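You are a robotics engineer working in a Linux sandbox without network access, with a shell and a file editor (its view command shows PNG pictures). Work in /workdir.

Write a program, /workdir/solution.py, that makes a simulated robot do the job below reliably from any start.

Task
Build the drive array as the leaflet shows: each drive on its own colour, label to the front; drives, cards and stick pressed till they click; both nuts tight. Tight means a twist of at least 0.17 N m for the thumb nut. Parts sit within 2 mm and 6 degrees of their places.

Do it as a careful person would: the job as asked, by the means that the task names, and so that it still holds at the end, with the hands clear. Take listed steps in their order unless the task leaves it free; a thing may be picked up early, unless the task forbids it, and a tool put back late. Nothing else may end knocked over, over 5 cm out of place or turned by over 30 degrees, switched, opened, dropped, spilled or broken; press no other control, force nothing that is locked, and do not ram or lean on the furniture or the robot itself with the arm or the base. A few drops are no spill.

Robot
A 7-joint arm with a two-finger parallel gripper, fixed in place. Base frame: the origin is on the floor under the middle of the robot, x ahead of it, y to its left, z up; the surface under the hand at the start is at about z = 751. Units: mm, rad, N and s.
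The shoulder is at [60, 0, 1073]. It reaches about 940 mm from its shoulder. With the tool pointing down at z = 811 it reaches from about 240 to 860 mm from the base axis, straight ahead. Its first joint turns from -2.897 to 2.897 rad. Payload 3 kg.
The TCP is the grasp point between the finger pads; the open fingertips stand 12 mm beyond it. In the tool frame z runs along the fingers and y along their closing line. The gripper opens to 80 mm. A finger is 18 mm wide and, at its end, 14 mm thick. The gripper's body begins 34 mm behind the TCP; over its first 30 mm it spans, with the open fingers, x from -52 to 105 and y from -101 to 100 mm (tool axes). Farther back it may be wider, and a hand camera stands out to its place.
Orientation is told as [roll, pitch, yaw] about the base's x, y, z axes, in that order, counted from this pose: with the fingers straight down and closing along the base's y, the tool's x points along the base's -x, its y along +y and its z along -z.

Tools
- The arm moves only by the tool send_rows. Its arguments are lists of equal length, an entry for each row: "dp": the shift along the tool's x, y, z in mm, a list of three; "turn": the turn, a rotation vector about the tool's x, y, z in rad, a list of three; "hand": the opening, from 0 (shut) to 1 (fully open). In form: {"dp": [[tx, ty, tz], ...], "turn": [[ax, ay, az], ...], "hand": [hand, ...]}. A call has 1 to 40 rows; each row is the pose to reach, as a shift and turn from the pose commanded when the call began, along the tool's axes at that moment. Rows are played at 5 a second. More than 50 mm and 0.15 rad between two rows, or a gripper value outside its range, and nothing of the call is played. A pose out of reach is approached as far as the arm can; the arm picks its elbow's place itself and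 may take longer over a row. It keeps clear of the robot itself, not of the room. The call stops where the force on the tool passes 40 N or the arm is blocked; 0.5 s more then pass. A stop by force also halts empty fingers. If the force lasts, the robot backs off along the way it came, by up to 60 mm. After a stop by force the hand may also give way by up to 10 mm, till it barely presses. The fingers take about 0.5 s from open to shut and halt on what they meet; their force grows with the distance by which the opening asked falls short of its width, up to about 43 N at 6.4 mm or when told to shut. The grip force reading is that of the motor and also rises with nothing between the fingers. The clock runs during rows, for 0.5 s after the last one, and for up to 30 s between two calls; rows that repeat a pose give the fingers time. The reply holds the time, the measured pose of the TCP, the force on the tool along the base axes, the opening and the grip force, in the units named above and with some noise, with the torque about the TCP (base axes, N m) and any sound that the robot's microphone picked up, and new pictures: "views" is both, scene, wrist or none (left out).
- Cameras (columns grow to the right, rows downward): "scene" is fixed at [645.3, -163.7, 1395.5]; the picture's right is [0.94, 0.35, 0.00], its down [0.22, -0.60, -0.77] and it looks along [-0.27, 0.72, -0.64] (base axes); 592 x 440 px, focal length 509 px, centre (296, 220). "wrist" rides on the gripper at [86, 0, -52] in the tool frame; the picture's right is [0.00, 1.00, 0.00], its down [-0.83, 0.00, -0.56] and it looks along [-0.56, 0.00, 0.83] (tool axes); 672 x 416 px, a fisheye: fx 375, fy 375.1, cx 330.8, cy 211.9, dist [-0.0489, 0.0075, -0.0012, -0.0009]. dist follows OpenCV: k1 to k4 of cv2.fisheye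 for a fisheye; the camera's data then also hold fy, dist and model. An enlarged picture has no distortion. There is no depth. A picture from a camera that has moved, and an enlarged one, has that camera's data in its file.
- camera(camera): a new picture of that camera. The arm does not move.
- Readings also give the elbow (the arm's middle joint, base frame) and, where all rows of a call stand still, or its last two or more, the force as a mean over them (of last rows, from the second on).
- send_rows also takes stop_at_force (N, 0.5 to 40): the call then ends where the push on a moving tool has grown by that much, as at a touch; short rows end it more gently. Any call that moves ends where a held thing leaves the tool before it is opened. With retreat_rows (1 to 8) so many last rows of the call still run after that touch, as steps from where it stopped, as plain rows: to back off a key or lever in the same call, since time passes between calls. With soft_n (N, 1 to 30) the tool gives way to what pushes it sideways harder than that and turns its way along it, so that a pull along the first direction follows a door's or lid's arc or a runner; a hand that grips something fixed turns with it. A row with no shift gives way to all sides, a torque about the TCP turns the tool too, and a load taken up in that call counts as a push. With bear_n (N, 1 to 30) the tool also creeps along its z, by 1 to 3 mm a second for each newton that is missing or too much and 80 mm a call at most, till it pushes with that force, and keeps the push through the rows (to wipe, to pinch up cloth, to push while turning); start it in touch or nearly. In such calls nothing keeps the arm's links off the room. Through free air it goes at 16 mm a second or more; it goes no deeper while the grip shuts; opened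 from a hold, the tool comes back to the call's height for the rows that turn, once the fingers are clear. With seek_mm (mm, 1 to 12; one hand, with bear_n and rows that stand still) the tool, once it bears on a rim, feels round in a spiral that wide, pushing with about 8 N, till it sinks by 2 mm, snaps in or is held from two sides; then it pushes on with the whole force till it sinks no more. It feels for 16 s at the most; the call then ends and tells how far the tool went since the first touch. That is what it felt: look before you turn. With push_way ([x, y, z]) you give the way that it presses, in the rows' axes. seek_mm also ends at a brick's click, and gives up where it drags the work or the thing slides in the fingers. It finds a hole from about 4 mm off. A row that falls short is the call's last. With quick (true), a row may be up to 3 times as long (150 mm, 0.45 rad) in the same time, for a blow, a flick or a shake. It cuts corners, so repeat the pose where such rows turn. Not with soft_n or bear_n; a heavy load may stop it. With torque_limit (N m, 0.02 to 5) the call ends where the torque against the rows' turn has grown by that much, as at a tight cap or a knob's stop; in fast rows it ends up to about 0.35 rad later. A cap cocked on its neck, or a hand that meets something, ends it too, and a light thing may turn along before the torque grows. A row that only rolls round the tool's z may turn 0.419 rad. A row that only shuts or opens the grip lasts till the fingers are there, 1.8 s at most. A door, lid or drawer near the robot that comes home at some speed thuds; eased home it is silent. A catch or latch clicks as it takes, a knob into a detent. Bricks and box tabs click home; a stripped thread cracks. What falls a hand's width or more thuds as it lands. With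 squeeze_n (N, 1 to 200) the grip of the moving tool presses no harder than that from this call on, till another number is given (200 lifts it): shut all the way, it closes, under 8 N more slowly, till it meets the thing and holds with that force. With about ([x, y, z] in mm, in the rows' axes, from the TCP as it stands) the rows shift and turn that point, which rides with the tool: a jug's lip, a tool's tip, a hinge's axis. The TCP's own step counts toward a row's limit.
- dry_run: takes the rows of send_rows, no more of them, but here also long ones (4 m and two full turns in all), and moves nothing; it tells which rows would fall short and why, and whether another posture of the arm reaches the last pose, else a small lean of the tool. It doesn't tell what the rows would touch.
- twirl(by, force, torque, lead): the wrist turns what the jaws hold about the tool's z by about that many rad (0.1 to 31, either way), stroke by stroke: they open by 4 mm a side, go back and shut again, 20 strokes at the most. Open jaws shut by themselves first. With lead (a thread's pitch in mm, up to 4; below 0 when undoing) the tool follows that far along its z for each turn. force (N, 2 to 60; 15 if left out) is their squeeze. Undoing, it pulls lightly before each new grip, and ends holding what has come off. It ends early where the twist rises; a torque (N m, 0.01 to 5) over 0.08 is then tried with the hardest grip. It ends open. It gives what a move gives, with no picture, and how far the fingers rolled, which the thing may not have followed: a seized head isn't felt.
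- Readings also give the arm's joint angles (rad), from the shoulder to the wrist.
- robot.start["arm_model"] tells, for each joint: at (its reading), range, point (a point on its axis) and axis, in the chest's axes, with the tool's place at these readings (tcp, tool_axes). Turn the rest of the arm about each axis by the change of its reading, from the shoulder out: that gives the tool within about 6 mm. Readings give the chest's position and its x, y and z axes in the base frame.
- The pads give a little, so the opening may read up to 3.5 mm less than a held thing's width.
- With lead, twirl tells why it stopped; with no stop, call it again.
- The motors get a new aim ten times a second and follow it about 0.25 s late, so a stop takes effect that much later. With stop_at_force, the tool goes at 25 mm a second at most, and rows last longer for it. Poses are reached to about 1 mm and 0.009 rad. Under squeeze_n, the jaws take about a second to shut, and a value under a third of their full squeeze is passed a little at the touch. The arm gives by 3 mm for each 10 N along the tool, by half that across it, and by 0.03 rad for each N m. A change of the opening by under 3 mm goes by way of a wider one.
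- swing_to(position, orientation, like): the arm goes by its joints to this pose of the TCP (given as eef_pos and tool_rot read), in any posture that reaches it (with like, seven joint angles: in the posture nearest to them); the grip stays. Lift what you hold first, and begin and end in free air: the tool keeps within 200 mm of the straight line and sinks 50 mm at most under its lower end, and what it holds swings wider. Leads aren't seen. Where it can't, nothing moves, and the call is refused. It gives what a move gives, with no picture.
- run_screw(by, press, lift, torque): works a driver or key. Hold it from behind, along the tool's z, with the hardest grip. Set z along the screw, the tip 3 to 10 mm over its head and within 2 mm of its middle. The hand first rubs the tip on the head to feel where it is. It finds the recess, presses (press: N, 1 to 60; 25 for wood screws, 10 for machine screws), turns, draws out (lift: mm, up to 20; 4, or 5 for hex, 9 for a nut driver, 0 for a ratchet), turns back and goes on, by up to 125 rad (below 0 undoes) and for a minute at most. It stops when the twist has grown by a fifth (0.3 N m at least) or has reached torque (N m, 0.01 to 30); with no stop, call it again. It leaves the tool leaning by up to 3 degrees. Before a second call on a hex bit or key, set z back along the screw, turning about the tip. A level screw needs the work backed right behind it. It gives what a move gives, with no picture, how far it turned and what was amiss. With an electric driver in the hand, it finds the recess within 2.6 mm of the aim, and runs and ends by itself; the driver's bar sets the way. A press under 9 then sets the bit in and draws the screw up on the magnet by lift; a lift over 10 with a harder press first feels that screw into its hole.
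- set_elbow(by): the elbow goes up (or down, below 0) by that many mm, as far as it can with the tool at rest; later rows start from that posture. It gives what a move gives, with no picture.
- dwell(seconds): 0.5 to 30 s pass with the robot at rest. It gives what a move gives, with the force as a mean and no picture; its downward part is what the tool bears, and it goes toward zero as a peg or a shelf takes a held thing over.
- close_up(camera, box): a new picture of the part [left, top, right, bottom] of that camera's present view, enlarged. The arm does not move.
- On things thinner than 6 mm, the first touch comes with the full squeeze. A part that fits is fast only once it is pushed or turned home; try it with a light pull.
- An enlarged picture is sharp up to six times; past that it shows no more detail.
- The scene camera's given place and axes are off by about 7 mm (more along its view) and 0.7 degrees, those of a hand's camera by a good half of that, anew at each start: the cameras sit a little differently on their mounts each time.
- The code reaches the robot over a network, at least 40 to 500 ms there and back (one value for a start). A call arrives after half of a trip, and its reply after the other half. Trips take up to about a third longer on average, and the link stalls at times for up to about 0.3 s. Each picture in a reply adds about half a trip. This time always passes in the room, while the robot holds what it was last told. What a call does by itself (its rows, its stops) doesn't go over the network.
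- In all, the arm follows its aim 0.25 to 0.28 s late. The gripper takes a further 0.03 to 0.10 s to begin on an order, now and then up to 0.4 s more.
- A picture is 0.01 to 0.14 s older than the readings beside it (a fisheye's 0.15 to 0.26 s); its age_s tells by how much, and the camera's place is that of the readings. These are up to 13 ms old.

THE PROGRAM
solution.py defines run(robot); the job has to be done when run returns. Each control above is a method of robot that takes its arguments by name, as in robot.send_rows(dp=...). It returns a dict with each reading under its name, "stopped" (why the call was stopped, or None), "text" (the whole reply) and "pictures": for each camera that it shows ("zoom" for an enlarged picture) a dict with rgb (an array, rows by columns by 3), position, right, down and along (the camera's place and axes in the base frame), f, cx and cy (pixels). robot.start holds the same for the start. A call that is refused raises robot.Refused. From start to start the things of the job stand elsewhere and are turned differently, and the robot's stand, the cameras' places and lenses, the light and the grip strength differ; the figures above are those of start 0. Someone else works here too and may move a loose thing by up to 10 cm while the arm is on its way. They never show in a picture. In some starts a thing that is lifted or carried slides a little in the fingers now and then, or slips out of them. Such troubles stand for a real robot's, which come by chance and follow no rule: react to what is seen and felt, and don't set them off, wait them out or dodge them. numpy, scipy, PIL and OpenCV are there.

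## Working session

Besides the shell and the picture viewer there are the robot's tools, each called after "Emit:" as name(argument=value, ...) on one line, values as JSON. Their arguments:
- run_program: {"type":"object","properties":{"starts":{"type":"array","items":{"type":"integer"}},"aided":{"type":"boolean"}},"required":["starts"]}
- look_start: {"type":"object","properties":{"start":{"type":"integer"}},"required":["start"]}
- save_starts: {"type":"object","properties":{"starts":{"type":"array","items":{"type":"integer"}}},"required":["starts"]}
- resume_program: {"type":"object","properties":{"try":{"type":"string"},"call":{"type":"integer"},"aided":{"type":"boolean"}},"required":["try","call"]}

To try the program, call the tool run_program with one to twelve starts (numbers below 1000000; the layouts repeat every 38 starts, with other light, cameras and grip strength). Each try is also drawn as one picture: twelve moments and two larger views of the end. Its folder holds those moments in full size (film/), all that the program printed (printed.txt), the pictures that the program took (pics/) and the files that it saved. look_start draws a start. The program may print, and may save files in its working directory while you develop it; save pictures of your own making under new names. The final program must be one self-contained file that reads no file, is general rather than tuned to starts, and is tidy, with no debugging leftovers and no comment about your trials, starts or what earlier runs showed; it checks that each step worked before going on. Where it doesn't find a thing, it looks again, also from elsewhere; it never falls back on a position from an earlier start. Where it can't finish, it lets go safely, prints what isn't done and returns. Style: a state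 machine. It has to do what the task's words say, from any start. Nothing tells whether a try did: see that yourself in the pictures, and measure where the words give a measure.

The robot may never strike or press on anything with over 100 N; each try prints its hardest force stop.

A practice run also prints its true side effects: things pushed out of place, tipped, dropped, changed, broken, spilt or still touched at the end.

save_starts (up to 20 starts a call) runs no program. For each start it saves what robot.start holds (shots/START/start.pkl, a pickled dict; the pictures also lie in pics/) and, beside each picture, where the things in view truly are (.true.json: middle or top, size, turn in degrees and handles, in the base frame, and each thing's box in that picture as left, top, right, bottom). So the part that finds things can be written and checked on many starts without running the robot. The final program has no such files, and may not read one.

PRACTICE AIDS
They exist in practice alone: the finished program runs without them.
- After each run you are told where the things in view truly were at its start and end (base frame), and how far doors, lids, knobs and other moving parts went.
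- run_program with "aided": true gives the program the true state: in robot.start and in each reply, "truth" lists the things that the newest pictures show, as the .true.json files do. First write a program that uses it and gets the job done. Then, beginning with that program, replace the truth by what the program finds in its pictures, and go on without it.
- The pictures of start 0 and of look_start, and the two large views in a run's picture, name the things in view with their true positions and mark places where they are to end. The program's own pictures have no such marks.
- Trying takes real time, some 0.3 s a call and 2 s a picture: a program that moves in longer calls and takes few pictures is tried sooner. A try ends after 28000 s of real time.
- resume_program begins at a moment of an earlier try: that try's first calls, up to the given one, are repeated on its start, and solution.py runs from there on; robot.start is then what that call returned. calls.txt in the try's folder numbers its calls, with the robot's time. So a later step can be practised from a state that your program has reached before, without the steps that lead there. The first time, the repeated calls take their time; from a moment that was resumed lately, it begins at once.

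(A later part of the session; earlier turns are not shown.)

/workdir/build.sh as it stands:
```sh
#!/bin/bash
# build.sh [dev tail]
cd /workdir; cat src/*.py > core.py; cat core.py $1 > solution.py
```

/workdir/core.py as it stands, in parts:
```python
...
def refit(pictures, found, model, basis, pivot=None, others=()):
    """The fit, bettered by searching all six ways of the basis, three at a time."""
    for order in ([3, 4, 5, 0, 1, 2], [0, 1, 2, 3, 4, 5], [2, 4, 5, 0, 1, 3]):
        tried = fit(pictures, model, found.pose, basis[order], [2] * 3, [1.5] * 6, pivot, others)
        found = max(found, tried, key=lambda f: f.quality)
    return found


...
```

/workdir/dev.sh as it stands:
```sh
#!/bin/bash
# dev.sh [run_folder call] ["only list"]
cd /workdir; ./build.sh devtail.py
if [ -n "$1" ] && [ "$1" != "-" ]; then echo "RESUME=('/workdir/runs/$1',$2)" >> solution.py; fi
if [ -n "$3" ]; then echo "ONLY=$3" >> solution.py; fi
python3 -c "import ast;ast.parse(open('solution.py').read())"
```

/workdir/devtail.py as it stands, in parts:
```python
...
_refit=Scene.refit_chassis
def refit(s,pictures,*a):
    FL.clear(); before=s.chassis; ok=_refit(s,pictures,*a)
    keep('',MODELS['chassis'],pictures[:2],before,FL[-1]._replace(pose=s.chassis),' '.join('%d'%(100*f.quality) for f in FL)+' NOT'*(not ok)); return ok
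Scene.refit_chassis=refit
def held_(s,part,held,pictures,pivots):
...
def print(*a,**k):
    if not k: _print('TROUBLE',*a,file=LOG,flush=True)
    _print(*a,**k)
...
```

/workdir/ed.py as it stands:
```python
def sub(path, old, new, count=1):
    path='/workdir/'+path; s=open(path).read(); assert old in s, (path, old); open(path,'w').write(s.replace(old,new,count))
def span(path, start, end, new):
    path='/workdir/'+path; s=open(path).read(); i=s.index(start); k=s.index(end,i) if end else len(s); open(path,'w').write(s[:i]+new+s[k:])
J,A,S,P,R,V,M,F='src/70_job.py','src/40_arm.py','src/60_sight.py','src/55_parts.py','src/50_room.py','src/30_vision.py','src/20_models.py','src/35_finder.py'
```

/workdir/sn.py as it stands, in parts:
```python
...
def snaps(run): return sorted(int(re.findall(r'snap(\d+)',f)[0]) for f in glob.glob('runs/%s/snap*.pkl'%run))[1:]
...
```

Emit:
run_program(starts=[69,70,71,73,74,75,76,78,79,80,83,85], aided=true)

```text
start 69: the program ran to its end; ended at 144 s after 77 calls; force stops 0; side effects: arr memory is still touched; picture: runs/036_start69/film.png
truly, at the start (base frame, mm): array chassis middle [461.0, 396.0, 826.0], turned 125.0 degrees; guide comb middle [113.0, 598.0, 782.0], turned -96.0 degrees; long sleeve middle [237.0, 683.0, 780.0], turned 92.0 degrees; guide comb middle [192.0, 727.0, 782.0], turned -38.0 degrees; long sleeve middle [291.0, 279.0, 780.0], turned 54.0 degrees; top plate middle [188.0, 465.0, 762.0], turned -120.0 degrees; black fan middle [438.0, 179.0, 782.0], turned 151.0 degrees; white dust filter middle [716.0, 257.0, 788.0], turned -48.0 degrees; purple cache battery middle [605.0, 97.0, 773.0], turned 63.0 degrees; red array drive middle [341.0, 584.0, 813.0], turned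 -57.0 degrees; yellow array drive middle [291.0, 551.0, 813.0], turned -57.0 degrees; green array drive middle [366.0, 601.0, 813.0], turned -57.0 degrees; blue array drive middle [316.0, 568.0, 813.0], turned -57.0 degrees; thumb nut middle [509.0, 166.0, 762.0], turned 131.0 degrees; thumb nut middle [308.0, 351.0, 762.0], turned -143.0 degrees; red controller card middle [636.0, 308.0, 790.0], turned -48.0 degrees
truly, at the end (base frame, mm): array chassis middle [461.0, 396.0, 826.0], turned 125.0 degrees; guide comb middle [113.0, 598.0, 782.0], turned -96.0 degrees; long sleeve middle [237.0, 683.0, 780.0], turned 92.0 degrees; guide comb middle [192.0, 727.0, 782.0], turned -38.0 degrees; long sleeve middle [291.0, 279.0, 780.0], turned 54.0 degrees; top plate middle [188.0, 465.0, 762.0], turned -120.0 degrees; black fan middle [438.0, 179.0, 782.0], turned 151.0 degrees; white dust filter middle [716.0, 257.0, 788.0], turned -48.0 degrees; purple cache battery middle [605.0, 97.0, 773.0], turned 63.0 degrees; red array drive middle [341.0, 584.0, 813.0], turned -57.0 degrees; yellow array drive middle [291.0, 551.0, 813.0], turned -57.0 degrees; green array drive middle [366.0, 601.0, 813.0], turned -57.0 degrees; blue array drive middle [316.0, 568.0, 813.0], turned -57.0 degrees; thumb nut middle [509.0, 166.0, 762.0], turned 131.0 degrees; thumb nut middle [308.0, 351.0, 762.0], turned -143.0 degrees; red controller card middle [636.0, 308.0, 790.0], turned -48.0 degrees
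CRASH ier; b=max(FL,key=lambda f:f.quality)
                  ~~~~~^^^^^^^^^^^^^^^^^^^^^^^^^^^^^
  File "solution.py", line 1998, in fit_held
    found = refit(pictures, found, model, basis, pad, self.others(part))
  File "solution.py", line 2579, in refit
    FL.clear(); before=s.chassis; ok=_refit(s,pictures,*a)
                       ^^^^^^^^^
AttributeError: 'list' object has no attribute 'chassis'

done 0 real 410s

start 70: the program ran to its end; ended at 305 s after 166 calls; force stops 0; side effects: none; picture: runs/036_start70/film.png
truly, at the start (base frame, mm): array chassis middle [473.0, 6.0, 826.0], turned -89.0 degrees; guide comb middle [360.0, 413.0, 782.0], turned -51.0 degrees; long sleeve middle [347.0, 172.0, 780.0], turned -79.0 degrees; guide comb middle [566.0, 404.0, 782.0], turned -103.0 degrees; long sleeve middle [581.0, 302.0, 780.0], turned 88.0 degrees; top plate middle [335.0, 276.0, 762.0], turned 96.0 degrees; black fan middle [644.0, -126.0, 782.0], turned -11.0 degrees; white dust filter middle [508.0, -279.0, 788.0], turned -93.0 degrees; purple cache battery middle [378.0, -225.0, 773.0], turned -80.0 degrees; red array drive middle [524.0, 201.0, 813.0], turned -90.0 degrees; yellow array drive middle [464.0, 201.0, 813.0], turned -90.0 degrees; green array drive middle [554.0, 201.0, 813.0], turned -90.0 degrees; blue array drive middle [494.0, 201.0, 813.0], turned -90.0 degrees; thumb nut middle [317.0, -58.0, 762.0], turned -178.0 degrees; thumb nut middle [314.0, -120.0, 762.0], turned 164.0 degrees; red controller card middle [488.0, -187.0, 790.0], turned -93.0 degrees
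truly, at the end (base frame, mm): array chassis middle [473.0, 6.0, 826.0], turned -89.0 degrees; guide comb middle [360.0, 413.0, 782.0], turned -51.0 degrees; long sleeve middle [347.0, 172.0, 780.0], turned -79.0 degrees; guide comb middle [566.0, 404.0, 782.0], turned -103.0 degrees; long sleeve middle [581.0, 302.0, 780.0], turned 88.0 degrees; top plate middle [335.0, 276.0, 762.0], turned 96.0 degrees; black fan middle [644.0, -126.0, 782.0], turned -11.0 degrees; white dust filter middle [506.0, -279.0, 788.0], turned -93.0 degrees; purple cache battery middle [450.0, -7.0, 793.0], turned 33.0 degrees; red array drive middle [524.0, 201.0, 813.0], turned -90.0 degrees; yellow array drive middle [464.0, 201.0, 813.0], turned -90.0 degrees; green array drive middle [554.0, 201.0, 813.0], turned -90.0 degrees; blue array drive middle [494.0, 201.0, 813.0], turned -90.0 degrees; thumb nut middle [317.0, -58.0, 762.0], turned -178.0 degrees; thumb nut middle [314.0, -120.0, 762.0], turned 164.0 degrees; red controller card middle [486.0, -187.0, 790.0], turned -93.0 degrees
CRASH    ~~~~~~^^^^^^^^
  File "solution.py", line 1927, in study
    best = max(map(settled, [part.pose, *Hunt(pictures, part, self.room.table).find(middle, 8)]), key=evidence)
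  File "solution.py", line 1923, in settled
    return refit(pictures, fit(pictures, model, pose, basis, [], [1.5] * 6, others=others), model, basis, others=others)
TypeError: refit() got an unexpected keyword argument 'others'

done 1 real 557s

start 71: the program ran to its end; ended at 294 s after 147 calls; force stops 0; side effects: none; picture: runs/036_start71/film.png
truly, at the start (base frame, mm): array chassis middle [499.0, 535.0, 826.0], turned -110.0 degrees; guide comb middle [230.0, 848.0, 782.0], turned -140.0 degrees; long sleeve middle [266.0, 544.0, 780.0], turned -113.0 degrees; guide comb middle [24.0, 667.0, 782.0], turned 168.0 degrees; long sleeve middle [209.0, 782.0, 780.0], turned 31.0 degrees; top plate middle [193.0, 620.0, 762.0], turned -121.0 degrees; black fan middle [373.0, 639.0, 782.0], turned 40.0 degrees; white dust filter middle [710.0, 369.0, 788.0], turned -43.0 degrees; purple cache battery middle [517.0, 337.0, 773.0], turned -138.0 degrees; red array drive middle [333.0, 746.0, 813.0], turned -42.0 degrees; yellow array drive middle [292.0, 702.0, 813.0], turned -42.0 degrees; green array drive middle [353.0, 769.0, 813.0], turned -42.0 degrees; blue array drive middle [313.0, 724.0, 813.0], turned -42.0 degrees; thumb nut middle [390.0, 380.0, 762.0], turned -127.0 degrees; thumb nut middle [327.0, 458.0, 762.0], turned 153.0 degrees; red controller card middle [626.0, 412.0, 790.0], turned -43.0 degrees
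truly, at the end (base frame, mm): array chassis middle [499.0, 535.0, 826.0], turned -110.0 degrees; guide comb middle [230.0, 848.0, 782.0], turned -140.0 degrees; long sleeve middle [266.0, 544.0, 780.0], turned -113.0 degrees; guide comb middle [24.0, 667.0, 782.0], turned 168.0 degrees; top plate middle [193.0, 620.0, 762.0], turned -121.0 degrees; black fan middle [373.0, 639.0, 782.0], turned 40.0 degrees; white dust filter middle [710.0, 369.0, 788.0], turned -43.0 degrees; purple cache battery middle [517.0, 337.0, 773.0], turned -138.0 degrees; red array drive middle [333.0, 746.0, 813.0], turned -42.0 degrees; yellow array drive middle [292.0, 702.0, 813.0], turned -42.0 degrees; green array drive middle [353.0, 769.0, 813.0], turned -42.0 degrees; blue array drive middle [313.0, 724.0, 813.0], turned -42.0 degrees; thumb nut middle [390.0, 380.0, 762.0], turned -127.0 degrees; thumb nut middle [327.0, 458.0, 762.0], turned 153.0 degrees; red controller card middle [626.0, 412.0, 790.0], turned -43.0 degrees; teal memory module middle [558.0, 629.0, 781.0], turned 70.0 degrees
CRASH    ~~~~~~^^^^^^^^
  File "solution.py", line 1927, in study
    best = max(map(settled, [part.pose, *Hunt(pictures, part, self.room.table).find(middle, 8)]), key=evidence)
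  File "solution.py", line 1923, in settled
    return refit(pictures, fit(pictures, model, pose, basis, [], [1.5] * 6, others=others), model, basis, others=others)
TypeError: refit() got an unexpected keyword argument 'others'

done 1 real 548s

start 73: the program ran to its end; ended at 280 s after 143 calls; force stops 0; side effects: none; picture: runs/036_start73/film.png
truly, at the start (base frame, mm): array chassis middle [381.0, 425.0, 826.0], turned 47.0 degrees; guide comb middle [170.0, 737.0, 782.0], turned 35.0 degrees; long sleeve middle [246.0, 300.0, 780.0], turned -94.0 degrees; guide comb middle [96.0, 636.0, 782.0], turned -146.0 degrees; long sleeve middle [121.0, 828.0, 780.0], turned -99.0 degrees; top plate middle [-20.0, 590.0, 762.0], turned 168.0 degrees; black fan middle [125.0, 485.0, 782.0], turned 3.0 degrees; white dust filter middle [559.0, 213.0, 788.0], turned -46.0 degrees; purple cache battery middle [417.0, 86.0, 773.0], turned -137.0 degrees; red array drive middle [266.0, 565.0, 813.0], turned -20.0 degrees; yellow array drive middle [245.0, 509.0, 813.0], turned -20.0 degrees; green array drive middle [276.0, 593.0, 813.0], turned -20.0 degrees; blue array drive middle [255.0, 537.0, 813.0], turned -20.0 degrees; thumb nut middle [391.0, 276.0, 762.0], turned 27.0 degrees; thumb nut middle [361.0, 161.0, 762.0], turned 12.0 degrees; red controller card middle [477.0, 262.0, 790.0], turned -46.0 degrees
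truly, at the end (base frame, mm): array chassis middle [381.0, 425.0, 826.0], turned 47.0 degrees; long sleeve middle [246.0, 300.0, 780.0], turned -94.0 degrees; guide comb middle [96.0, 636.0, 782.0], turned -146.0 degrees; top plate middle [-20.0, 590.0, 762.0], turned 168.0 degrees; black fan middle [125.0, 485.0, 782.0], turned 3.0 degrees; white dust filter middle [559.0, 213.0, 788.0], turned -46.0 degrees; purple cache battery middle [418.0, 86.0, 773.0], turned -137.0 degrees; red array drive middle [266.0, 565.0, 813.0], turned -20.0 degrees; yellow array drive middle [245.0, 509.0, 813.0], turned -20.0 degrees; green array drive middle [276.0, 593.0, 813.0], turned -20.0 degrees; blue array drive middle [255.0, 537.0, 813.0], turned -20.0 degrees; thumb nut middle [391.0, 276.0, 762.0], turned 27.0 degrees; thumb nut middle [361.0, 161.0, 762.0], turned 12.0 degrees; red controller card middle [477.0, 262.0, 790.0], turned -46.0 degrees; teal memory module middle [290.0, 362.0, 781.0], turned -133.0 degrees; orange boot stick middle [492.0, 180.0, 782.0], turned -46.0 degrees
CRASH    ~~~~~~^^^^^^^^
  File "solution.py", line 1927, in study
    best = max(map(settled, [part.pose, *Hunt(pictures, part, self.room.table).find(middle, 8)]), key=evidence)
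  File "solution.py", line 1923, in settled
    return refit(pictures, fit(pictures, model, pose, basis, [], [1.5] * 6, others=others), model, basis, others=others)
TypeError: refit() got an unexpected keyword argument 'others'

done 1 real 515s

start 74: the program ran to its end; ended at 155 s after 77 calls; force stops 0; side effects: arr memory is still touched; picture: runs/036_start74/film.png
truly, at the start (base frame, mm): array chassis middle [458.0, 465.0, 826.0], turned -34.0 degrees; guide comb middle [249.0, 420.0, 782.0], turned 101.0 degrees; long sleeve middle [188.0, 794.0, 780.0], turned -136.0 degrees; long sleeve middle [88.0, 555.0, 780.0], turned -46.0 degrees; top plate middle [152.0, 672.0, 762.0], turned -170.0 degrees; black fan middle [557.0, 204.0, 782.0], turned -54.0 degrees; white dust filter middle [688.0, 318.0, 788.0], turned -43.0 degrees; purple cache battery middle [748.0, 293.0, 773.0], turned -15.0 degrees; yellow array drive middle [257.0, 583.0, 813.0], turned -49.0 degrees; blue array drive middle [280.0, 603.0, 813.0], turned -49.0 degrees; thumb nut middle [341.0, 386.0, 762.0], turned -74.0 degrees; thumb nut middle [480.0, 228.0, 762.0], turned 14.0 degrees; red controller card middle [604.0, 363.0, 790.0], turned -43.0 degrees; teal memory module middle [656.0, 348.0, 773.0], turned -43.0 degrees; orange boot stick middle [623.0, 282.0, 782.0], turned -43.0 degrees; platter middle [665.0, 71.0, 773.0], turned -45.0 degrees
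truly, at the end (base frame, mm): array chassis middle [458.0, 465.0, 826.0], turned -34.0 degrees; guide comb middle [249.0, 420.0, 782.0], turned 101.0 degrees; long sleeve middle [188.0, 794.0, 780.0], turned -136.0 degrees; guide comb middle [259.0, 831.0, 782.0], turned 34.0 degrees; long sleeve middle [88.0, 555.0, 780.0], turned -46.0 degrees; top plate middle [152.0, 672.0, 762.0], turned -170.0 degrees; black fan middle [557.0, 204.0, 782.0], turned -54.0 degrees; white dust filter middle [687.0, 318.0, 788.0], turned -43.0 degrees; purple cache battery middle [748.0, 293.0, 773.0], turned -15.0 degrees; red array drive middle [303.0, 623.0, 813.0], turned -49.0 degrees; yellow array drive middle [257.0, 583.0, 813.0], turned -49.0 degrees; green array drive middle [325.0, 642.0, 813.0], turned -49.0 degrees; blue array drive middle [280.0, 603.0, 813.0], turned -49.0 degrees; thumb nut middle [341.0, 386.0, 762.0], turned -74.0 degrees; thumb nut middle [480.0, 228.0, 762.0], turned 14.0 degrees; red controller card middle [604.0, 363.0, 790.0], turned -43.0 degrees
CRASH ier; b=max(FL,key=lambda f:f.quality)
                  ~~~~~^^^^^^^^^^^^^^^^^^^^^^^^^^^^^
  File "solution.py", line 1998, in fit_held
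    found = refit(pictures, found, model, basis, pad, self.others(part))
  File "solution.py", line 2579, in refit
    FL.clear(); before=s.chassis; ok=_refit(s,pictures,*a)
                       ^^^^^^^^^
AttributeError: 'list' object has no attribute 'chassis'

done 0 real 397s

start 75: the program ran to its end; ended at 199 s after 105 calls; force stops 0; side effects: none; picture: runs/036_start75/film.png
truly, at the start (base frame, mm): array chassis middle [330.0, 484.0, 826.0], turned -49.0 degrees; guide comb middle [60.0, 750.0, 782.0], turned 34.0 degrees; long sleeve middle [293.0, 364.0, 780.0], turned -100.0 degrees; guide comb middle [-36.0, 700.0, 782.0], turned -110.0 degrees; long sleeve middle [213.0, 401.0, 780.0], turned 23.0 degrees; top plate middle [55.0, 519.0, 762.0], turned 136.0 degrees; black fan middle [467.0, 503.0, 782.0], turned 52.0 degrees; white dust filter middle [525.0, 297.0, 788.0], turned -41.0 degrees; purple cache battery middle [353.0, 161.0, 773.0], turned 20.0 degrees; red array drive middle [180.0, 647.0, 813.0], turned -60.0 degrees; yellow array drive middle [128.0, 617.0, 813.0], turned -60.0 degrees; green array drive middle [206.0, 662.0, 813.0], turned -60.0 degrees; blue array drive middle [154.0, 632.0, 813.0], turned -60.0 degrees; thumb nut middle [161.0, 436.0, 762.0], turned 155.0 degrees; thumb nut middle [303.0, 277.0, 762.0], turned 31.0 degrees; red controller card middle [439.0, 337.0, 790.0], turned -41.0 degrees
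truly, at the end (base frame, mm): array chassis middle [330.0, 484.0, 826.0], turned -49.0 degrees; guide comb middle [60.0, 750.0, 782.0], turned 34.0 degrees; long sleeve middle [293.0, 364.0, 780.0], turned -100.0 degrees; guide comb middle [-36.0, 700.0, 782.0], turned -110.0 degrees; long sleeve middle [213.0, 401.0, 780.0], turned 23.0 degrees; top plate middle [55.0, 519.0, 762.0], turned 136.0 degrees; black fan middle [467.0, 503.0, 782.0], turned 52.0 degrees; white dust filter middle [525.0, 297.0, 788.0], turned -41.0 degrees; purple cache battery middle [353.0, 162.0, 773.0], turned 20.0 degrees; red array drive middle [180.0, 647.0, 813.0], turned -60.0 degrees; yellow array drive middle [128.0, 617.0, 813.0], turned -60.0 degrees; green array drive middle [206.0, 662.0, 813.0], turned -60.0 degrees; blue array drive middle [154.0, 632.0, 813.0], turned -60.0 degrees; thumb nut middle [161.0, 436.0, 762.0], turned 155.0 degrees; thumb nut middle [303.0, 277.0, 762.0], turned 31.0 degrees; red controller card middle [439.0, 337.0, 790.0], turned -41.0 degrees
CRASH    ~~~~~~^^^^^^^^
  File "solution.py", line 1927, in study
    best = max(map(settled, [part.pose, *Hunt(pictures, part, self.room.table).find(middle, 8)]), key=evidence)
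  File "solution.py", line 1923, in settled
    return refit(pictures, fit(pictures, model, pose, basis, [], [1.5] * 6, others=others), model, basis, others=others)
TypeError: refit() got an unexpected keyword argument 'others'

done 0 real 482s

start 76: the program ran to its end; ended at 279 s after 146 calls; force stops 0; side effects: none; picture: runs/036_start76/film.png
truly, at the start (base frame, mm): array chassis middle [462.0, 450.0, 826.0], turned 50.0 degrees; guide comb middle [57.0, 611.0, 782.0], turned -148.0 degrees; long sleeve middle [323.0, 765.0, 780.0], turned -59.0 degrees; guide comb middle [412.0, 690.0, 782.0], turned 44.0 degrees; long sleeve middle [253.0, 652.0, 780.0], turned 103.0 degrees; top plate middle [201.0, 512.0, 762.0], turned -53.0 degrees; black fan middle [405.0, 227.0, 782.0], turned -41.0 degrees; white dust filter middle [679.0, 310.0, 788.0], turned -45.0 degrees; purple cache battery middle [502.0, 266.0, 773.0], turned 16.0 degrees; red array drive middle [353.0, 607.0, 813.0], turned -61.0 degrees; yellow array drive middle [301.0, 578.0, 813.0], turned -61.0 degrees; green array drive middle [380.0, 621.0, 813.0], turned -61.0 degrees; blue array drive middle [327.0, 593.0, 813.0], turned -61.0 degrees; thumb nut middle [480.0, 194.0, 762.0], turned -153.0 degrees; thumb nut middle [305.0, 375.0, 762.0], turned 141.0 degrees; red controller card middle [597.0, 357.0, 790.0], turned -45.0 degrees
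truly, at the end (base frame, mm): array chassis middle [462.0, 450.0, 826.0], turned 50.0 degrees; long sleeve middle [323.0, 765.0, 780.0], turned -59.0 degrees; guide comb middle [412.0, 690.0, 782.0], turned 44.0 degrees; top plate middle [201.0, 512.0, 762.0], turned -53.0 degrees; black fan middle [405.0, 227.0, 782.0], turned -41.0 degrees; white dust filter middle [677.0, 308.0, 788.0], turned -45.0 degrees; purple cache battery middle [500.0, 266.0, 773.0], turned 16.0 degrees; red array drive middle [353.0, 607.0, 813.0], turned -61.0 degrees; yellow array drive middle [301.0, 578.0, 813.0], turned -61.0 degrees; green array drive middle [380.0, 621.0, 813.0], turned -61.0 degrees; blue array drive middle [327.0, 593.0, 813.0], turned -61.0 degrees; thumb nut middle [480.0, 194.0, 762.0], turned -153.0 degrees; thumb nut middle [305.0, 375.0, 762.0], turned 141.0 degrees; red controller card middle [596.0, 356.0, 790.0], turned -45.0 degrees; teal memory module middle [374.0, 383.0, 781.0], turned 50.0 degrees; orange boot stick middle [612.0, 274.0, 782.0], turned -45.0 degrees
CRASH    ~~~~~~^^^^^^^^
  File "solution.py", line 1927, in study
    best = max(map(settled, [part.pose, *Hunt(pictures, part, self.room.table).find(middle, 8)]), key=evidence)
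  File "solution.py", line 1923, in settled
    return refit(pictures, fit(pictures, model, pose, basis, [], [1.5] * 6, others=others), model, basis, others=others)
TypeError: refit() got an unexpected keyword argument 'others'

done 1 real 565s

start 78: the program ran to its end; ended at 314 s after 145 calls; force stops 0; side effects: none; picture: runs/036_start78/film.png
truly, at the start (base frame, mm): array chassis middle [672.0, 93.0, 826.0], turned -91.0 degrees; guide comb middle [681.0, 489.0, 782.0], turned 154.0 degrees; long sleeve middle [752.0, 435.0, 780.0], turned 122.0 degrees; guide comb middle [499.0, 371.0, 782.0], turned -50.0 degrees; long sleeve middle [681.0, 586.0, 779.0], turned -128.0 degrees; top plate middle [481.0, 242.0, 762.0], turned 110.0 degrees; black fan middle [537.0, -29.0, 782.0], turned 45.0 degrees; white dust filter middle [696.0, -168.0, 788.0], turned -84.0 degrees; purple cache battery middle [524.0, 84.0, 773.0], turned -148.0 degrees; red array drive middle [663.0, 321.0, 813.0], turned -71.0 degrees; yellow array drive middle [606.0, 301.0, 813.0], turned -71.0 degrees; green array drive middle [691.0, 331.0, 813.0], turned -71.0 degrees; blue array drive middle [635.0, 311.0, 813.0], turned -71.0 degrees; thumb nut middle [465.0, -3.0, 762.0], turned 45.0 degrees; thumb nut middle [781.0, 113.0, 762.0], turned -11.0 degrees; red controller card middle [661.0, -80.0, 790.0], turned -84.0 degrees
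truly, at the end (base frame, mm): array chassis middle [672.0, 93.0, 826.0], turned -91.0 degrees; guide comb middle [681.0, 489.0, 782.0], turned 154.0 degrees; long sleeve middle [752.0, 435.0, 780.0], turned 122.0 degrees; guide comb middle [499.0, 371.0, 782.0], turned -50.0 degrees; top plate middle [481.0, 242.0, 762.0], turned 110.0 degrees; black fan middle [537.0, -29.0, 782.0], turned 45.0 degrees; white dust filter middle [697.0, -168.0, 788.0], turned -84.0 degrees; purple cache battery middle [543.0, 101.0, 773.0], turned -166.0 degrees; red array drive middle [663.0, 321.0, 813.0], turned -71.0 degrees; yellow array drive middle [606.0, 301.0, 813.0], turned -71.0 degrees; green array drive middle [691.0, 331.0, 813.0], turned -71.0 degrees; blue array drive middle [635.0, 311.0, 813.0], turned -71.0 degrees; thumb nut middle [465.0, -3.0, 762.0], turned 45.0 degrees; thumb nut middle [781.0, 113.0, 762.0], turned -11.0 degrees; red controller card middle [662.0, -80.0, 790.0], turned -84.0 degrees; teal memory module middle [697.0, 201.0, 781.0], turned -90.0 degrees
CRASH    ~~~~~~^^^^^^^^
  File "solution.py", line 1927, in study
    best = max(map(settled, [part.pose, *Hunt(pictures, part, self.room.table).find(middle, 8)]), key=evidence)
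  File "solution.py", line 1923, in settled
    return refit(pictures, fit(pictures, model, pose, basis, [], [1.5] * 6, others=others), model, basis, others=others)
TypeError: refit() got an unexpected keyword argument 'others'

done 1 real 534s

start 79: the program ran to its end; ended at 284 s after 146 calls; force stops 0; side effects: none; picture: runs/036_start79/film.png
truly, at the start (base frame, mm): array chassis middle [362.0, 533.0, 826.0], turned -44.0 degrees; guide comb middle [404.0, 690.0, 782.0], turned -168.0 degrees; long sleeve middle [24.0, 629.0, 780.0], turned -14.0 degrees; guide comb middle [109.0, 770.0, 782.0], turned 133.0 degrees; long sleeve middle [126.0, 507.0, 780.0], turned 5.0 degrees; top plate middle [154.0, 606.0, 762.0], turned -41.0 degrees; black fan middle [233.0, 426.0, 782.0], turned 49.0 degrees; white dust filter middle [615.0, 377.0, 788.0], turned -44.0 degrees; purple cache battery middle [419.0, 241.0, 773.0], turned 167.0 degrees; red array drive middle [245.0, 772.0, 813.0], turned -36.0 degrees; yellow array drive middle [210.0, 723.0, 813.0], turned -36.0 degrees; green array drive middle [263.0, 796.0, 813.0], turned -36.0 degrees; blue array drive middle [228.0, 747.0, 813.0], turned -36.0 degrees; thumb nut middle [69.0, 823.0, 762.0], turned -104.0 degrees; thumb nut middle [493.0, 571.0, 762.0], turned 48.0 degrees; red controller card middle [532.0, 422.0, 790.0], turned -44.0 degrees
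truly, at the end (base frame, mm): array chassis middle [362.0, 532.0, 826.0], turned -44.0 degrees; guide comb middle [404.0, 690.0, 782.0], turned -168.0 degrees; guide comb middle [109.0, 770.0, 782.0], turned 133.0 degrees; black fan middle [233.0, 426.0, 782.0], turned 49.0 degrees; white dust filter middle [614.0, 375.0, 788.0], turned -44.0 degrees; purple cache battery middle [418.0, 241.0, 773.0], turned 167.0 degrees; red array drive middle [245.0, 772.0, 813.0], turned -36.0 degrees; yellow array drive middle [210.0, 723.0, 813.0], turned -36.0 degrees; green array drive middle [263.0, 796.0, 813.0], turned -36.0 degrees; blue array drive middle [228.0, 747.0, 813.0], turned -36.0 degrees; thumb nut middle [493.0, 571.0, 762.0], turned 48.0 degrees; red controller card middle [531.0, 420.0, 790.0], turned -44.0 degrees; teal memory module middle [300.0, 625.0, 781.0], turned 136.0 degrees; orange boot stick middle [549.0, 340.0, 782.0], turned -44.0 degrees; card stand middle [565.0, 388.0, 761.0], turned -44.0 degrees; platter middle [594.0, 141.0, 773.0], turned -45.0 degrees
CRASH    ~~~~~~^^^^^^^^
  File "solution.py", line 1927, in study
    best = max(map(settled, [part.pose, *Hunt(pictures, part, self.room.table).find(middle, 8)]), key=evidence)
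  File "solution.py", line 1923, in settled
    return refit(pictures, fit(pictures, model, pose, basis, [], [1.5] * 6, others=others), model, basis, others=others)
TypeError: refit() got an unexpected keyword argument 'others'

done 1 real 544s

start 80: the program ran to its end; ended at 149 s after 79 calls; force stops 0; side effects: arr memory is still touched; picture: runs/036_start80/film.png
truly, at the start (base frame, mm): array chassis middle [403.0, 454.0, 826.0], turned -47.0 degrees; guide comb middle [111.0, 704.0, 782.0], turned 125.0 degrees; long sleeve middle [300.0, 361.0, 780.0], turned 114.0 degrees; guide comb middle [196.0, 778.0, 782.0], turned -154.0 degrees; top plate middle [128.0, 546.0, 762.0], turned 21.0 degrees; black fan middle [491.0, 128.0, 782.0], turned -172.0 degrees; white dust filter middle [600.0, 233.0, 788.0], turned -61.0 degrees; purple cache battery middle [353.0, 302.0, 773.0], turned -112.0 degrees; red array drive middle [303.0, 629.0, 813.0], turned -45.0 degrees; yellow array drive middle [261.0, 587.0, 813.0], turned -45.0 degrees; green array drive middle [324.0, 650.0, 813.0], turned -45.0 degrees; blue array drive middle [282.0, 608.0, 813.0], turned -45.0 degrees; thumb nut middle [388.0, 205.0, 762.0], turned -58.0 degrees; thumb nut middle [535.0, 496.0, 762.0], turned -103.0 degrees; red controller card middle [534.0, 301.0, 790.0], turned -61.0 degrees; teal memory module middle [578.0, 272.0, 773.0], turned -61.0 degrees
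truly, at the end (base frame, mm): array chassis middle [403.0, 454.0, 826.0], turned -47.0 degrees; guide comb middle [111.0, 704.0, 782.0], turned 125.0 degrees; long sleeve middle [300.0, 361.0, 780.0], turned 114.0 degrees; long sleeve middle [274.0, 710.0, 780.0], turned 85.0 degrees; top plate middle [128.0, 546.0, 762.0], turned 21.0 degrees; black fan middle [491.0, 128.0, 782.0], turned -172.0 degrees; white dust filter middle [601.0, 233.0, 788.0], turned -61.0 degrees; purple cache battery middle [353.0, 302.0, 773.0], turned -112.0 degrees; red array drive middle [303.0, 629.0, 813.0], turned -45.0 degrees; yellow array drive middle [261.0, 587.0, 813.0], turned -45.0 degrees; green array drive middle [324.0, 650.0, 813.0], turned -45.0 degrees; blue array drive middle [282.0, 608.0, 813.0], turned -45.0 degrees; thumb nut middle [388.0, 205.0, 762.0], turned -58.0 degrees; thumb nut middle [535.0, 496.0, 762.0], turned -103.0 degrees; red controller card middle [534.0, 301.0, 790.0], turned -61.0 degrees; teal memory module middle [348.0, 550.0, 952.0], turned 133.0 degrees
CRASH ier; b=max(FL,key=lambda f:f.quality)
                  ~~~~~^^^^^^^^^^^^^^^^^^^^^^^^^^^^^
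  File "solution.py", line 1998, in fit_held
    found = refit(pictures, found, model, basis, pad, self.others(part))
  File "solution.py", line 2579, in refit
    FL.clear(); before=s.chassis; ok=_refit(s,pictures,*a)
                       ^^^^^^^^^
AttributeError: 'list' object has no attribute 'chassis'

done 0 real 415s

start 83: the program ran to its end; ended at 275 s after 147 calls; force stops 0; side effects: none; picture: runs/036_start83/film.png
truly, at the start (base frame, mm): array chassis middle [519.0, -51.0, 826.0], turned -84.0 degrees; guide comb middle [643.0, 128.0, 782.0], turned -176.0 degrees; long sleeve middle [370.0, -24.0, 780.0], turned -9.0 degrees; guide comb middle [595.0, 347.0, 782.0], turned -14.0 degrees; long sleeve middle [473.0, 376.0, 780.0], turned 169.0 degrees; top plate middle [354.0, 215.0, 762.0], turned -166.0 degrees; black fan middle [342.0, -106.0, 782.0], turned 44.0 degrees; white dust filter middle [535.0, -339.0, 788.0], turned -99.0 degrees; purple cache battery middle [327.0, -342.0, 773.0], turned -108.0 degrees; red array drive middle [527.0, 165.0, 813.0], turned -102.0 degrees; yellow array drive middle [468.0, 177.0, 813.0], turned -102.0 degrees; green array drive middle [556.0, 159.0, 813.0], turned -102.0 degrees; blue array drive middle [498.0, 171.0, 813.0], turned -102.0 degrees; thumb nut middle [354.0, 40.0, 762.0], turned -9.0 degrees; thumb nut middle [385.0, 89.0, 762.0], turned 176.0 degrees; red controller card middle [525.0, -245.0, 790.0], turned -99.0 degrees
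truly, at the end (base frame, mm): array chassis middle [519.0, -51.0, 826.0], turned -84.0 degrees; guide comb middle [643.0, 128.0, 782.0], turned -176.0 degrees; long sleeve middle [370.0, -24.0, 780.0], turned -9.0 degrees; long sleeve middle [473.0, 376.0, 780.0], turned 169.0 degrees; top plate middle [354.0, 215.0, 762.0], turned -166.0 degrees; black fan middle [342.0, -106.0, 782.0], turned 44.0 degrees; white dust filter middle [535.0, -339.0, 788.0], turned -99.0 degrees; purple cache battery middle [385.0, -59.0, 770.0], turned 101.0 degrees; red array drive middle [527.0, 165.0, 813.0], turned -102.0 degrees; yellow array drive middle [468.0, 177.0, 813.0], turned -102.0 degrees; green array drive middle [556.0, 159.0, 813.0], turned -102.0 degrees; blue array drive middle [498.0, 171.0, 813.0], turned -102.0 degrees; thumb nut middle [354.0, 40.0, 762.0], turned -9.0 degrees; thumb nut middle [385.0, 89.0, 762.0], turned 176.0 degrees; red controller card middle [525.0, -245.0, 790.0], turned -99.0 degrees; teal memory module middle [532.0, 59.0, 781.0], turned 96.0 degrees
CRASH    ~~~~~~^^^^^^^^
  File "solution.py", line 1927, in study
    best = max(map(settled, [part.pose, *Hunt(pictures, part, self.room.table).find(middle, 8)]), key=evidence)
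  File "solution.py", line 1923, in settled
    return refit(pictures, fit(pictures, model, pose, basis, [], [1.5] * 6, others=others), model, basis, others=others)
TypeError: refit() got an unexpected keyword argument 'others'

done 1 real 547s

start 85: the program ran to its end; ended at 273 s after 142 calls; force stops 0; side effects: none; picture: runs/036_start85/film.png
truly, at the start (base frame, mm): array chassis middle [400.0, 394.0, 826.0], turned 141.0 degrees; guide comb middle [-30.0, 569.0, 782.0], turned 91.0 degrees; long sleeve middle [84.0, 686.0, 780.0], turned 134.0 degrees; guide comb middle [221.0, 704.0, 782.0], turned 28.0 degrees; long sleeve middle [272.0, 636.0, 780.0], turned 127.0 degrees; top plate middle [84.0, 404.0, 762.0], turned 44.0 degrees; black fan middle [390.0, 199.0, 782.0], turned -101.0 degrees; white dust filter middle [614.0, 206.0, 788.0], turned -42.0 degrees; purple cache battery middle [296.0, 327.0, 773.0], turned -99.0 degrees; red array drive middle [181.0, 569.0, 813.0], turned -52.0 degrees; yellow array drive middle [134.0, 532.0, 813.0], turned -52.0 degrees; green array drive middle [204.0, 588.0, 813.0], turned -52.0 degrees; blue array drive middle [157.0, 550.0, 813.0], turned -52.0 degrees; thumb nut middle [85.0, 600.0, 762.0], turned -157.0 degrees; thumb nut middle [249.0, 263.0, 762.0], turned 25.0 degrees; red controller card middle [529.0, 249.0, 790.0], turned -42.0 degrees
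truly, at the end (base frame, mm): array chassis middle [400.0, 394.0, 826.0], turned 141.0 degrees; guide comb middle [221.0, 704.0, 782.0], turned 28.0 degrees; long sleeve middle [272.0, 636.0, 780.0], turned 127.0 degrees; top plate middle [84.0, 404.0, 762.0], turned 44.0 degrees; black fan middle [390.0, 199.0, 782.0], turned -101.0 degrees; white dust filter middle [614.0, 206.0, 788.0], turned -42.0 degrees; purple cache battery middle [607.0, 366.0, 761.0], turned 126.0 degrees; red array drive middle [181.0, 569.0, 813.0], turned -52.0 degrees; yellow array drive middle [134.0, 532.0, 813.0], turned -52.0 degrees; green array drive middle [204.0, 588.0, 813.0], turned -52.0 degrees; blue array drive middle [157.0, 550.0, 813.0], turned -52.0 degrees; thumb nut middle [249.0, 263.0, 762.0], turned 25.0 degrees; red controller card middle [529.0, 248.0, 790.0], turned -42.0 degrees; teal memory module middle [468.0, 307.0, 781.0], turned 141.0 degrees; orange boot stick middle [550.0, 168.0, 782.0], turned -42.0 degrees; leaflet middle [644.0, 554.0, 883.0], turned -48.0 degrees
CRASH    ~~~~~~^^^^^^^^
  File "solution.py", line 1927, in study
    best = max(map(settled, [part.pose, *Hunt(pictures, part, self.room.table).find(middle, 8)]), key=evidence)
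  File "solution.py", line 1923, in settled
    return refit(pictures, fit(pictures, model, pose, basis, [], [1.5] * 6, others=others), model, basis, others=others)
TypeError: refit() got an unexpected keyword argument 'others'

done 1 real 537s
```

```bash
cd /workdir && cat > tmp/e.py <<'E'
from ed import *
D='devtail.py'
sub(D,"def refit(s,pictures,*a):","def refit_(s,pictures,*a):")
sub(D,"Scene.refit_chassis=refit","Scene.refit_chassis=refit_")
E
python3 tmp/e.py && cat > clash.py <<'E'
import ast
def names(f):
    out=set()
    for n in ast.parse(open(f).read()).body:
        if isinstance(n,(ast.FunctionDef,ast.ClassDef)): out.add(n.name)
        if isinstance(n,ast.Assign): out|={x.id for t in n.targets for x in ast.walk(t) if isinstance(x,ast.Name) and isinstance(x.ctx,ast.Store)}
    return out
c=names('core.py')&names('devtail.py')-{'run','fit'}
if c: print('CLASH',c)
E
echo "python3 clash.py" >> dev.sh; ./dev.sh; for s in 70 83 85; do grep -A6 DROPPED runs/036_start$s/log.txt | cut -c1-200; done; grep -h "DROPPED" runs/036_*/log.txt
```

```text
DROPPED purple battery swing 0.7 tilt0.00 search
#136 pic41 search  (491s)
    fit 12  chassis q0.82 [273, 204, 285, 135, 248, 35, 9] d [-0.3 -1.3 -0. ] r[ 0.  -0.   0.2] 81 80 80 81 s0.03
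   at purple battery [452.6 -14.1 779. ] r[0. 0. 0.] 
   at red controller card [ 487.1 -191.8  758.7] r[ -1.8  -1.3 -92.4] 2.0
   at dust filter [ 507.7 -279.6  757. ] r[ -0.4  -0.  -92.6] 
   at orange stick [ 437.9 -254.4  757.2] r[-0.4  0.6 84.9] 
DROPPED purple battery swing 0.7 tilt0.00 search
#116 pic34 search  (487s)
    fit 11  chassis q0.85 [259, 277, 148, 273, 117, 98, 21] d [-0.1  0.   0. ] r[ 0.  -0.   0.2] 80 81 81 84 s0.04
   at purple battery [405.2 -57.8 768. ] r[-59.8 -78.   77.6] 
   at red controller card [ 524.8 -249.2  758.3] r[ -0.2   0.1 -97.8] 2.64
   at dust filter [ 534.3 -340.7  758.3] r[  -2.1   -0.8 -100.9] 
   at orange stick [ 467.7 -309.   758.2] r[-2.3  3.8 83.5] 
DROPPED purple battery swing 0.9 tilt0.00 search
#112 pic34 search  (467s)
    fit 11  chassis q0.91 [251, 282, 160, 270, 162, 10, 10] d [ 0.1  0.2 -0. ] r[ 0.   0.  -0.3] 84 83 83 91 s0.04
   at purple battery [610.9 387.1 760.2] r[ 77.5  63.  -76.6] 
   at red controller card [531.3 245.8 758.3] r[ -0.6   0.3 -43.4] 2.98
   at dust filter [614.  205.2 757.9] r[ -1.7   1.1 138. ] 
   at orange stick [548.9 167.5 757.7] r[  0.2   1.6 136.4] 
DROPPED purple battery swing 0.7 tilt0.00 search
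DROPPED purple battery rise 50.1 tilt0.22 search
DROPPED purple battery rise 111.7 tilt0.00 search
DROPPED purple battery rise 59.0 tilt0.26 search
DROPPED purple battery rise 19.3 tilt0.00 search
DROPPED purple battery swing 0.1 tilt0.00 search
DROPPED purple battery rise 54.6 tilt0.27 search
DROPPED purple battery swing 0.7 tilt0.00 search
DROPPED purple battery swing 0.9 tilt0.00 search
```

```bash
cd /workdir && python3 -c "
from sn import *
for s in (70,83,85,78): print(s,snaps('036_start%d'%s)[-4:])"; tail -22 runs/036_start70/log.txt | head -8 | cut -c1-150; ./dev.sh 036_start70 157 "['battery']"
```

```text
70 [115, 122, 136, 157]
83 [95, 102, 116, 138]
85 [91, 98, 112, 133]
78 [93, 100, 114, 136]
#157 pic48 choose  (534s)
#157 pic48 locate purple battery (534s)
    fit 13 study battery q0.36 [102, 104, 104] d [ 0.4 -0.5 -0.3] r[-0.7 -0.8  0.3] -> mid [452.6 -14.1 800. ] z[0. 0. 1.] s0.10
Traceback (most recent call last):
  File "solution.py", line 2652, in run
    try: job.step()
         ~~~~~~~~^^
  File "solution.py", line 2037, in step
```

Emit:
resume_program(try="036_start70", call=157, aided=true)

```text
start 70: the program crashed; ended at 273 s after 0 calls; force stops 0; side effects: none; picture: runs/037_start70/film.png
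truly, at the start (base frame, mm): array chassis middle [473.0, 6.0, 826.0], turned -89.0 degrees; guide comb middle [360.0, 413.0, 782.0], turned -51.0 degrees; long sleeve middle [347.0, 172.0, 780.0], turned -79.0 degrees; guide comb middle [566.0, 404.0, 782.0], turned -103.0 degrees; long sleeve middle [581.0, 302.0, 780.0], turned 88.0 degrees; top plate middle [335.0, 276.0, 762.0], turned 96.0 degrees; black fan middle [644.0, -126.0, 782.0], turned -11.0 degrees; white dust filter middle [508.0, -279.0, 788.0], turned -93.0 degrees; purple cache battery middle [378.0, -225.0, 773.0], turned -80.0 degrees; red array drive middle [524.0, 201.0, 813.0], turned -90.0 degrees; yellow array drive middle [464.0, 201.0, 813.0], turned -90.0 degrees; green array drive middle [554.0, 201.0, 813.0], turned -90.0 degrees; blue array drive middle [494.0, 201.0, 813.0], turned -90.0 degrees; thumb nut middle [317.0, -58.0, 762.0], turned -178.0 degrees; thumb nut middle [314.0, -120.0, 762.0], turned 164.0 degrees; red controller card middle [488.0, -187.0, 790.0], turned -93.0 degrees
truly, at the end (base frame, mm): array chassis middle [473.0, 6.0, 826.0], turned -89.0 degrees; guide comb middle [360.0, 413.0, 782.0], turned -51.0 degrees; long sleeve middle [347.0, 172.0, 780.0], turned -79.0 degrees; guide comb middle [566.0, 404.0, 782.0], turned -103.0 degrees; long sleeve middle [581.0, 302.0, 780.0], turned 88.0 degrees; top plate middle [335.0, 276.0, 762.0], turned 96.0 degrees; black fan middle [644.0, -126.0, 782.0], turned -11.0 degrees; white dust filter middle [506.0, -279.0, 788.0], turned -93.0 degrees; purple cache battery middle [450.0, -7.0, 793.0], turned 33.0 degrees; red array drive middle [524.0, 201.0, 813.0], turned -90.0 degrees; yellow array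 drive middle [464.0, 201.0, 813.0], turned -90.0 degrees; green array drive middle [554.0, 201.0, 813.0], turned -90.0 degrees; blue array drive middle [494.0, 201.0, 813.0], turned -90.0 degrees; thumb nut middle [317.0, -58.0, 762.0], turned -178.0 degrees; thumb nut middle [314.0, -120.0, 762.0], turned 164.0 degrees; red controller card middle [486.0, -187.0, 790.0], turned -93.0 degrees
Traceback (most recent call last):
  File "solution.py", line 2638, in run
    rng=np.random.default_rng(int(abs(robot.start['pictures']['scene']['position'][0])*1000)); dropping={p.name for p in job.scene.parts if rng.random()<DROPS.get(p.kind,0)}
                                      ~~~~~~~~~~~~~~~~~~~~~~~^^^^^^^^^
KeyError: 'scene'
```

```bash
cd /workdir && sed -i "s/abs(robot.start\['pictures'\]\['scene'\]/abs(spy.start['pictures']['scene']/" devtail.py && ./dev.sh 036_start70 157 "['battery']"
```

```text
(no output)
```

Emit:
resume_program(try="036_start70", call=157, aided=true)

```text
start 70: the program ran to its end; ended at 709 s after 214 calls; force stops 0; side effects: none; picture: runs/038_start70/film.png
truly, at the start (base frame, mm): array chassis middle [473.0, 6.0, 826.0], turned -89.0 degrees; guide comb middle [360.0, 413.0, 782.0], turned -51.0 degrees; long sleeve middle [347.0, 172.0, 780.0], turned -79.0 degrees; guide comb middle [566.0, 404.0, 782.0], turned -103.0 degrees; long sleeve middle [581.0, 302.0, 780.0], turned 88.0 degrees; top plate middle [335.0, 276.0, 762.0], turned 96.0 degrees; black fan middle [644.0, -126.0, 782.0], turned -11.0 degrees; white dust filter middle [508.0, -279.0, 788.0], turned -93.0 degrees; purple cache battery middle [378.0, -225.0, 773.0], turned -80.0 degrees; red array drive middle [524.0, 201.0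, 813.0], turned -90.0 degrees; yellow array drive middle [464.0, 201.0, 813.0], turned -90.0 degrees; green array drive middle [554.0, 201.0, 813.0], turned -90.0 degrees; blue array drive middle [494.0, 201.0, 813.0], turned -90.0 degrees; thumb nut middle [317.0, -58.0, 762.0], turned -178.0 degrees; thumb nut middle [314.0, -120.0, 762.0], turned 164.0 degrees; red controller card middle [488.0, -187.0, 790.0], turned -93.0 degrees
truly, at the end (base frame, mm): array chassis middle [473.0, 6.0, 826.0], turned -89.0 degrees; guide comb middle [360.0, 413.0, 782.0], turned -51.0 degrees; long sleeve middle [347.0, 172.0, 780.0], turned -79.0 degrees; guide comb middle [566.0, 404.0, 782.0], turned -103.0 degrees; long sleeve middle [581.0, 302.0, 780.0], turned 88.0 degrees; top plate middle [335.0, 276.0, 762.0], turned 96.0 degrees; black fan middle [644.0, -126.0, 782.0], turned -11.0 degrees; white dust filter middle [506.0, -279.0, 788.0], turned -93.0 degrees; purple cache battery middle [450.0, -7.0, 793.0], turned 33.0 degrees; red array drive middle [524.0, 201.0, 813.0], turned -90.0 degrees; yellow array drive middle [464.0, 201.0, 813.0], turned -90.0 degrees; green array drive middle [554.0, 201.0, 813.0], turned -90.0 degrees; blue array drive middle [494.0, 201.0, 813.0], turned -90.0 degrees; thumb nut middle [317.0, -58.0, 762.0], turned -178.0 degrees; thumb nut middle [314.0, -120.0, 762.0], turned 164.0 degrees; red controller card middle [486.0, -187.0, 790.0], turned -93.0 degrees
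purple battery: the hand has no room for it
purple battery: the hand has no room for it
purple battery: the hand has no room for it
purple battery: the hand has no room for it
purple battery: the hand has no room for it
purple battery: the hand has no room for it
purple battery: the hand has no room for it
Not done: purple battery, red controller card, dust filter, orange stick, fan, first comb, second comb, first sleeve, second sleeve, green drive, blue drive, yellow drive, red drive, top plate, first thumb nut, second thumb nut
done 1 real 456s
```

```bash
cd /workdir && cut -c1-220 runs/038_start70/log.txt | grep -v "^   at" | head -90
```

```text
#157 pic0 locate purple battery (0s)
    TRUTH #158 locate guide comb [566. 404. 782.] -103.0 0
    TRUTH #158 locate long sleeve [581. 302. 780.] 88.0 0
    TRUTH #158 locate thumb nut [ 314. -120.  762.] 164.0 0
    fit 0 study battery q0.94 [64, 63, 57] d [-3.1  7.7 35. ] r[172.2  50.9   0.3] -> mid [449.5  -6.6 793. ] z[-0.01 -0.01  1.  ] s0.13
    fit 1 loose battery q0.94 [80] d [0.4 0.2 0. ] r[ 0.3 -0.3 -0.3]  s0.40
TROUBLE purple battery: the hand has no room for it
#169 pic4 search  (28s)
    fit 2  chassis q0.83 [256, 274, 228, 288, 187, 185] d [0. 0. 0.] r[-0.   0.   0.1] 81 81 81 82 s0.03
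#191 pic11 choose  (68s)
#191 pic11 locate purple battery (68s)
    fit 3 study battery q0.98 [64, 64, 63] d [ 0.1  1.8 35. ] r[172.4  50.7   0.2] -> mid [449.7  -6.5 793. ] z[-0.01 -0.01  1.  ] s0.16
    fit 4 loose battery q0.93 [80] d [0.1 0.2 0. ] r[-0.2 -0.2  0.1]  s0.45
TROUBLE purple battery: the hand has no room for it
#203 pic15 search  (104s)
    fit 5  chassis q0.84 [261, 201, 281, 146, 257, 114, 38] d [ 0.  0. -0.] r[ 0.   0.  -0.1] 80 80 80 83 s0.03
#224 pic22 choose  (141s)
#224 pic22 locate purple battery (141s)
    fit 6 study battery q0.98 [64, 60, 60] d [-2.9  4.8 35. ] r[172.5  51.1  -0.1] -> mid [449.7  -6.4 792.9] z[ 0.01 -0.    1.  ] s0.06
    fit 7 loose battery q0.89 [76] d [0.5 0.2 0. ] r[ 0.7 -0.4  0.2]  s0.36
TROUBLE purple battery: the hand has no room for it
#236 pic26 search  (173s)
    fit 8  chassis q0.86 [273, 283, 271, 272, 226, 7] d [0.1 0.3 0. ] r[ 0.  -0.   0.1] 83 83 83 86 s0.03
#258 pic33 choose  (213s)
#258 pic33 locate purple battery (213s)
    fit 9 study battery q0.95 [64, 63, 65] d [-2.9  4.8 35.1] r[  51.9 -172.3    0.3] -> mid [449.7  -6.4 793.1] z[0.01 0.   1.  ] s0.07
    fit 10 loose battery q1.00 [80] d [-0.1  0.3  0. ] r[ 0.4  0.2 -0.4]  s0.39
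TROUBLE purple battery: the hand has no room for it
#270 pic37 search  (243s)
    fit 11  chassis q0.85 [256, 171, 281, 192, 263, 192, 167] d [-0.2  0.1  0. ] r[ 0.   0.  -0.2] 83 83 83 85 s0.03
#292 pic44 choose  (279s)
#292 pic44 locate purple battery (279s)
    fit 12 study battery q0.91 [57, 62, 57] d [-3.2  4.6 34.9] r[  50.9 -172.6    0. ] -> mid [449.3  -6.7 793. ] z[0.02 0.01 1.  ] s0.08
    fit 13 loose battery q0.97 [80] d [-0.1  0.2  0. ] r[ 0.1  0.2 -0.1]  s0.41
TROUBLE purple battery: the hand has no room for it
#304 pic48 search  (314s)
    fit 14  chassis q0.80 [261, 277, 260, 274, 209, 125, 22] d [-0.1  0.   0. ] r[-0.  -0.   0.1] 80 80 80 80 s0.03
#326 pic55 choose  (353s)
#326 pic55 locate purple battery (353s)
    fit 15 study battery q0.97 [63, 65, 65] d [-3.1  4.8 35. ] r[172.1  50.9   0.1] -> mid [449.5  -6.5 793. ] z[0.   0.01 1.  ] s0.06
    fit 16 loose battery q0.90 [80] d [-0.  0.  0.] r[-0.3 -0.1  0.2]  s0.40
TROUBLE purple battery: the hand has no room for it
#338 pic59 search  (386s)
    fit 17  chassis q0.84 [273, 204, 284, 134, 248, 35, 8] d [ 0.1 -0.3  0. ] r[-0.   0.  -0.1] 83 82 82 83 s0.03
#359 pic66 choose  (423s)
#359 pic66 locate purple battery (423s)
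    fit 18 study battery q0.96 [64, 63, 57] d [-6.2  7.6 34.8] r[-51.3 172.2  -0.2] -> mid [449.6  -6.4 792.9] z[ 0. -0.  1.] s0.15
    fit 19 loose battery q0.90 [76] d [-0.2 -0.2  0. ] r[-0.5  0.8  0. ]  s0.36
TROUBLE purple battery: the hand has no room for it
#371 pic70 give_up  (456s)
TROUBLE Not done: purple battery, red controller card, dust filter, orange stick, fan, first comb, second comb, first sleeve, second sleeve, green drive, blue drive, yellow drive, red drive, top plate, first thumb nut, s
```

```bash
cd /workdir && python3 showfit.py 038_start70 0 s500; sed -n '/^def chassis_model/,/^def comb_model/p' src/20_models.py; sed -n 1,40p src/10_head.py
```

```text
def chassis_model():
    sockets = [(8.1, 74.3, 19.1, -108, 24), (8.7, 77.1, 22.1, -72, 0), (17.1, 9.4, 25.4, 95, -48)]
    frames = [(22.4, 38.8, 22, -107.3, -37.6), (29.8, 64.8, 24, 79.5, 14.5), (10.8, 64.8, 24, 110.4, 14.5),
              (23.8, 99, 18, -40.8, 0), (23.8, 99, 18, 40.8, 0)]
    pads = [(53.9, 12.9, 20, 0, y) for y in BAYS.values()]
    solids = [Solid(250, 132, 0, BOARD - 0.5)] + [disc(6, BOARD, POST_TOP, x) for x in (-POST_X, POST_X)]
    solids += [Solid(sx, sy, BOARD, z, x, y) for sx, sy, z, x, y in sockets + frames + pads]
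    edges = [e for figure in sockets + pads for e in loop(rounded(*figure))]
    edges += [e for y in BAYS.values() for e in loop(rounded(44, 2.9, 20.1, 0, y))]
    return Model(solids, edges, solids[1:3], step=7)


def comb_model():
"""Builds the drive array that the leaflet shows.

Every part is found by fitting the edges of its model to pictures of the hand camera, which is
first calibrated on the chassis.  A grip is chosen that is free at the part's stand and at its
seat, the part is measured again in the fingers, and it is set in by feel.  A state machine
(class Job) takes the parts in the leaflet's order and checks every step before the next.

Units are mm, rad and N.  Poses are 4x4 matrices in the base frame.  A part's own frame has its
origin in the middle of its foot, with z up.
"""
import functools
import itertools
from collections import namedtuple

import cv2
import numpy as np
from scipy.optimize import least_squares
from scipy.spatial.transform import Rotation

UP = np.array([0.0, 0.0, 1.0])
TOOL_DOWN = np.diag([-1.0, 1.0, -1.0])


# ----------------------------------------------------------------------------- geometry

def rot(vector):
    return cv2.Rodrigues(np.asarray(vector, float))[0]


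def rotvec(R):
    return Rotation.from_matrix(R).as_rotvec()


def frame(position=(0, 0, 0), R=np.eye(3)):
    T = np.eye(4)
    T[:3, :3], T[:3, 3] = R, position
    return T


def flat(x=0.0, y=0.0, z=0.0, yaw=0.0):
```

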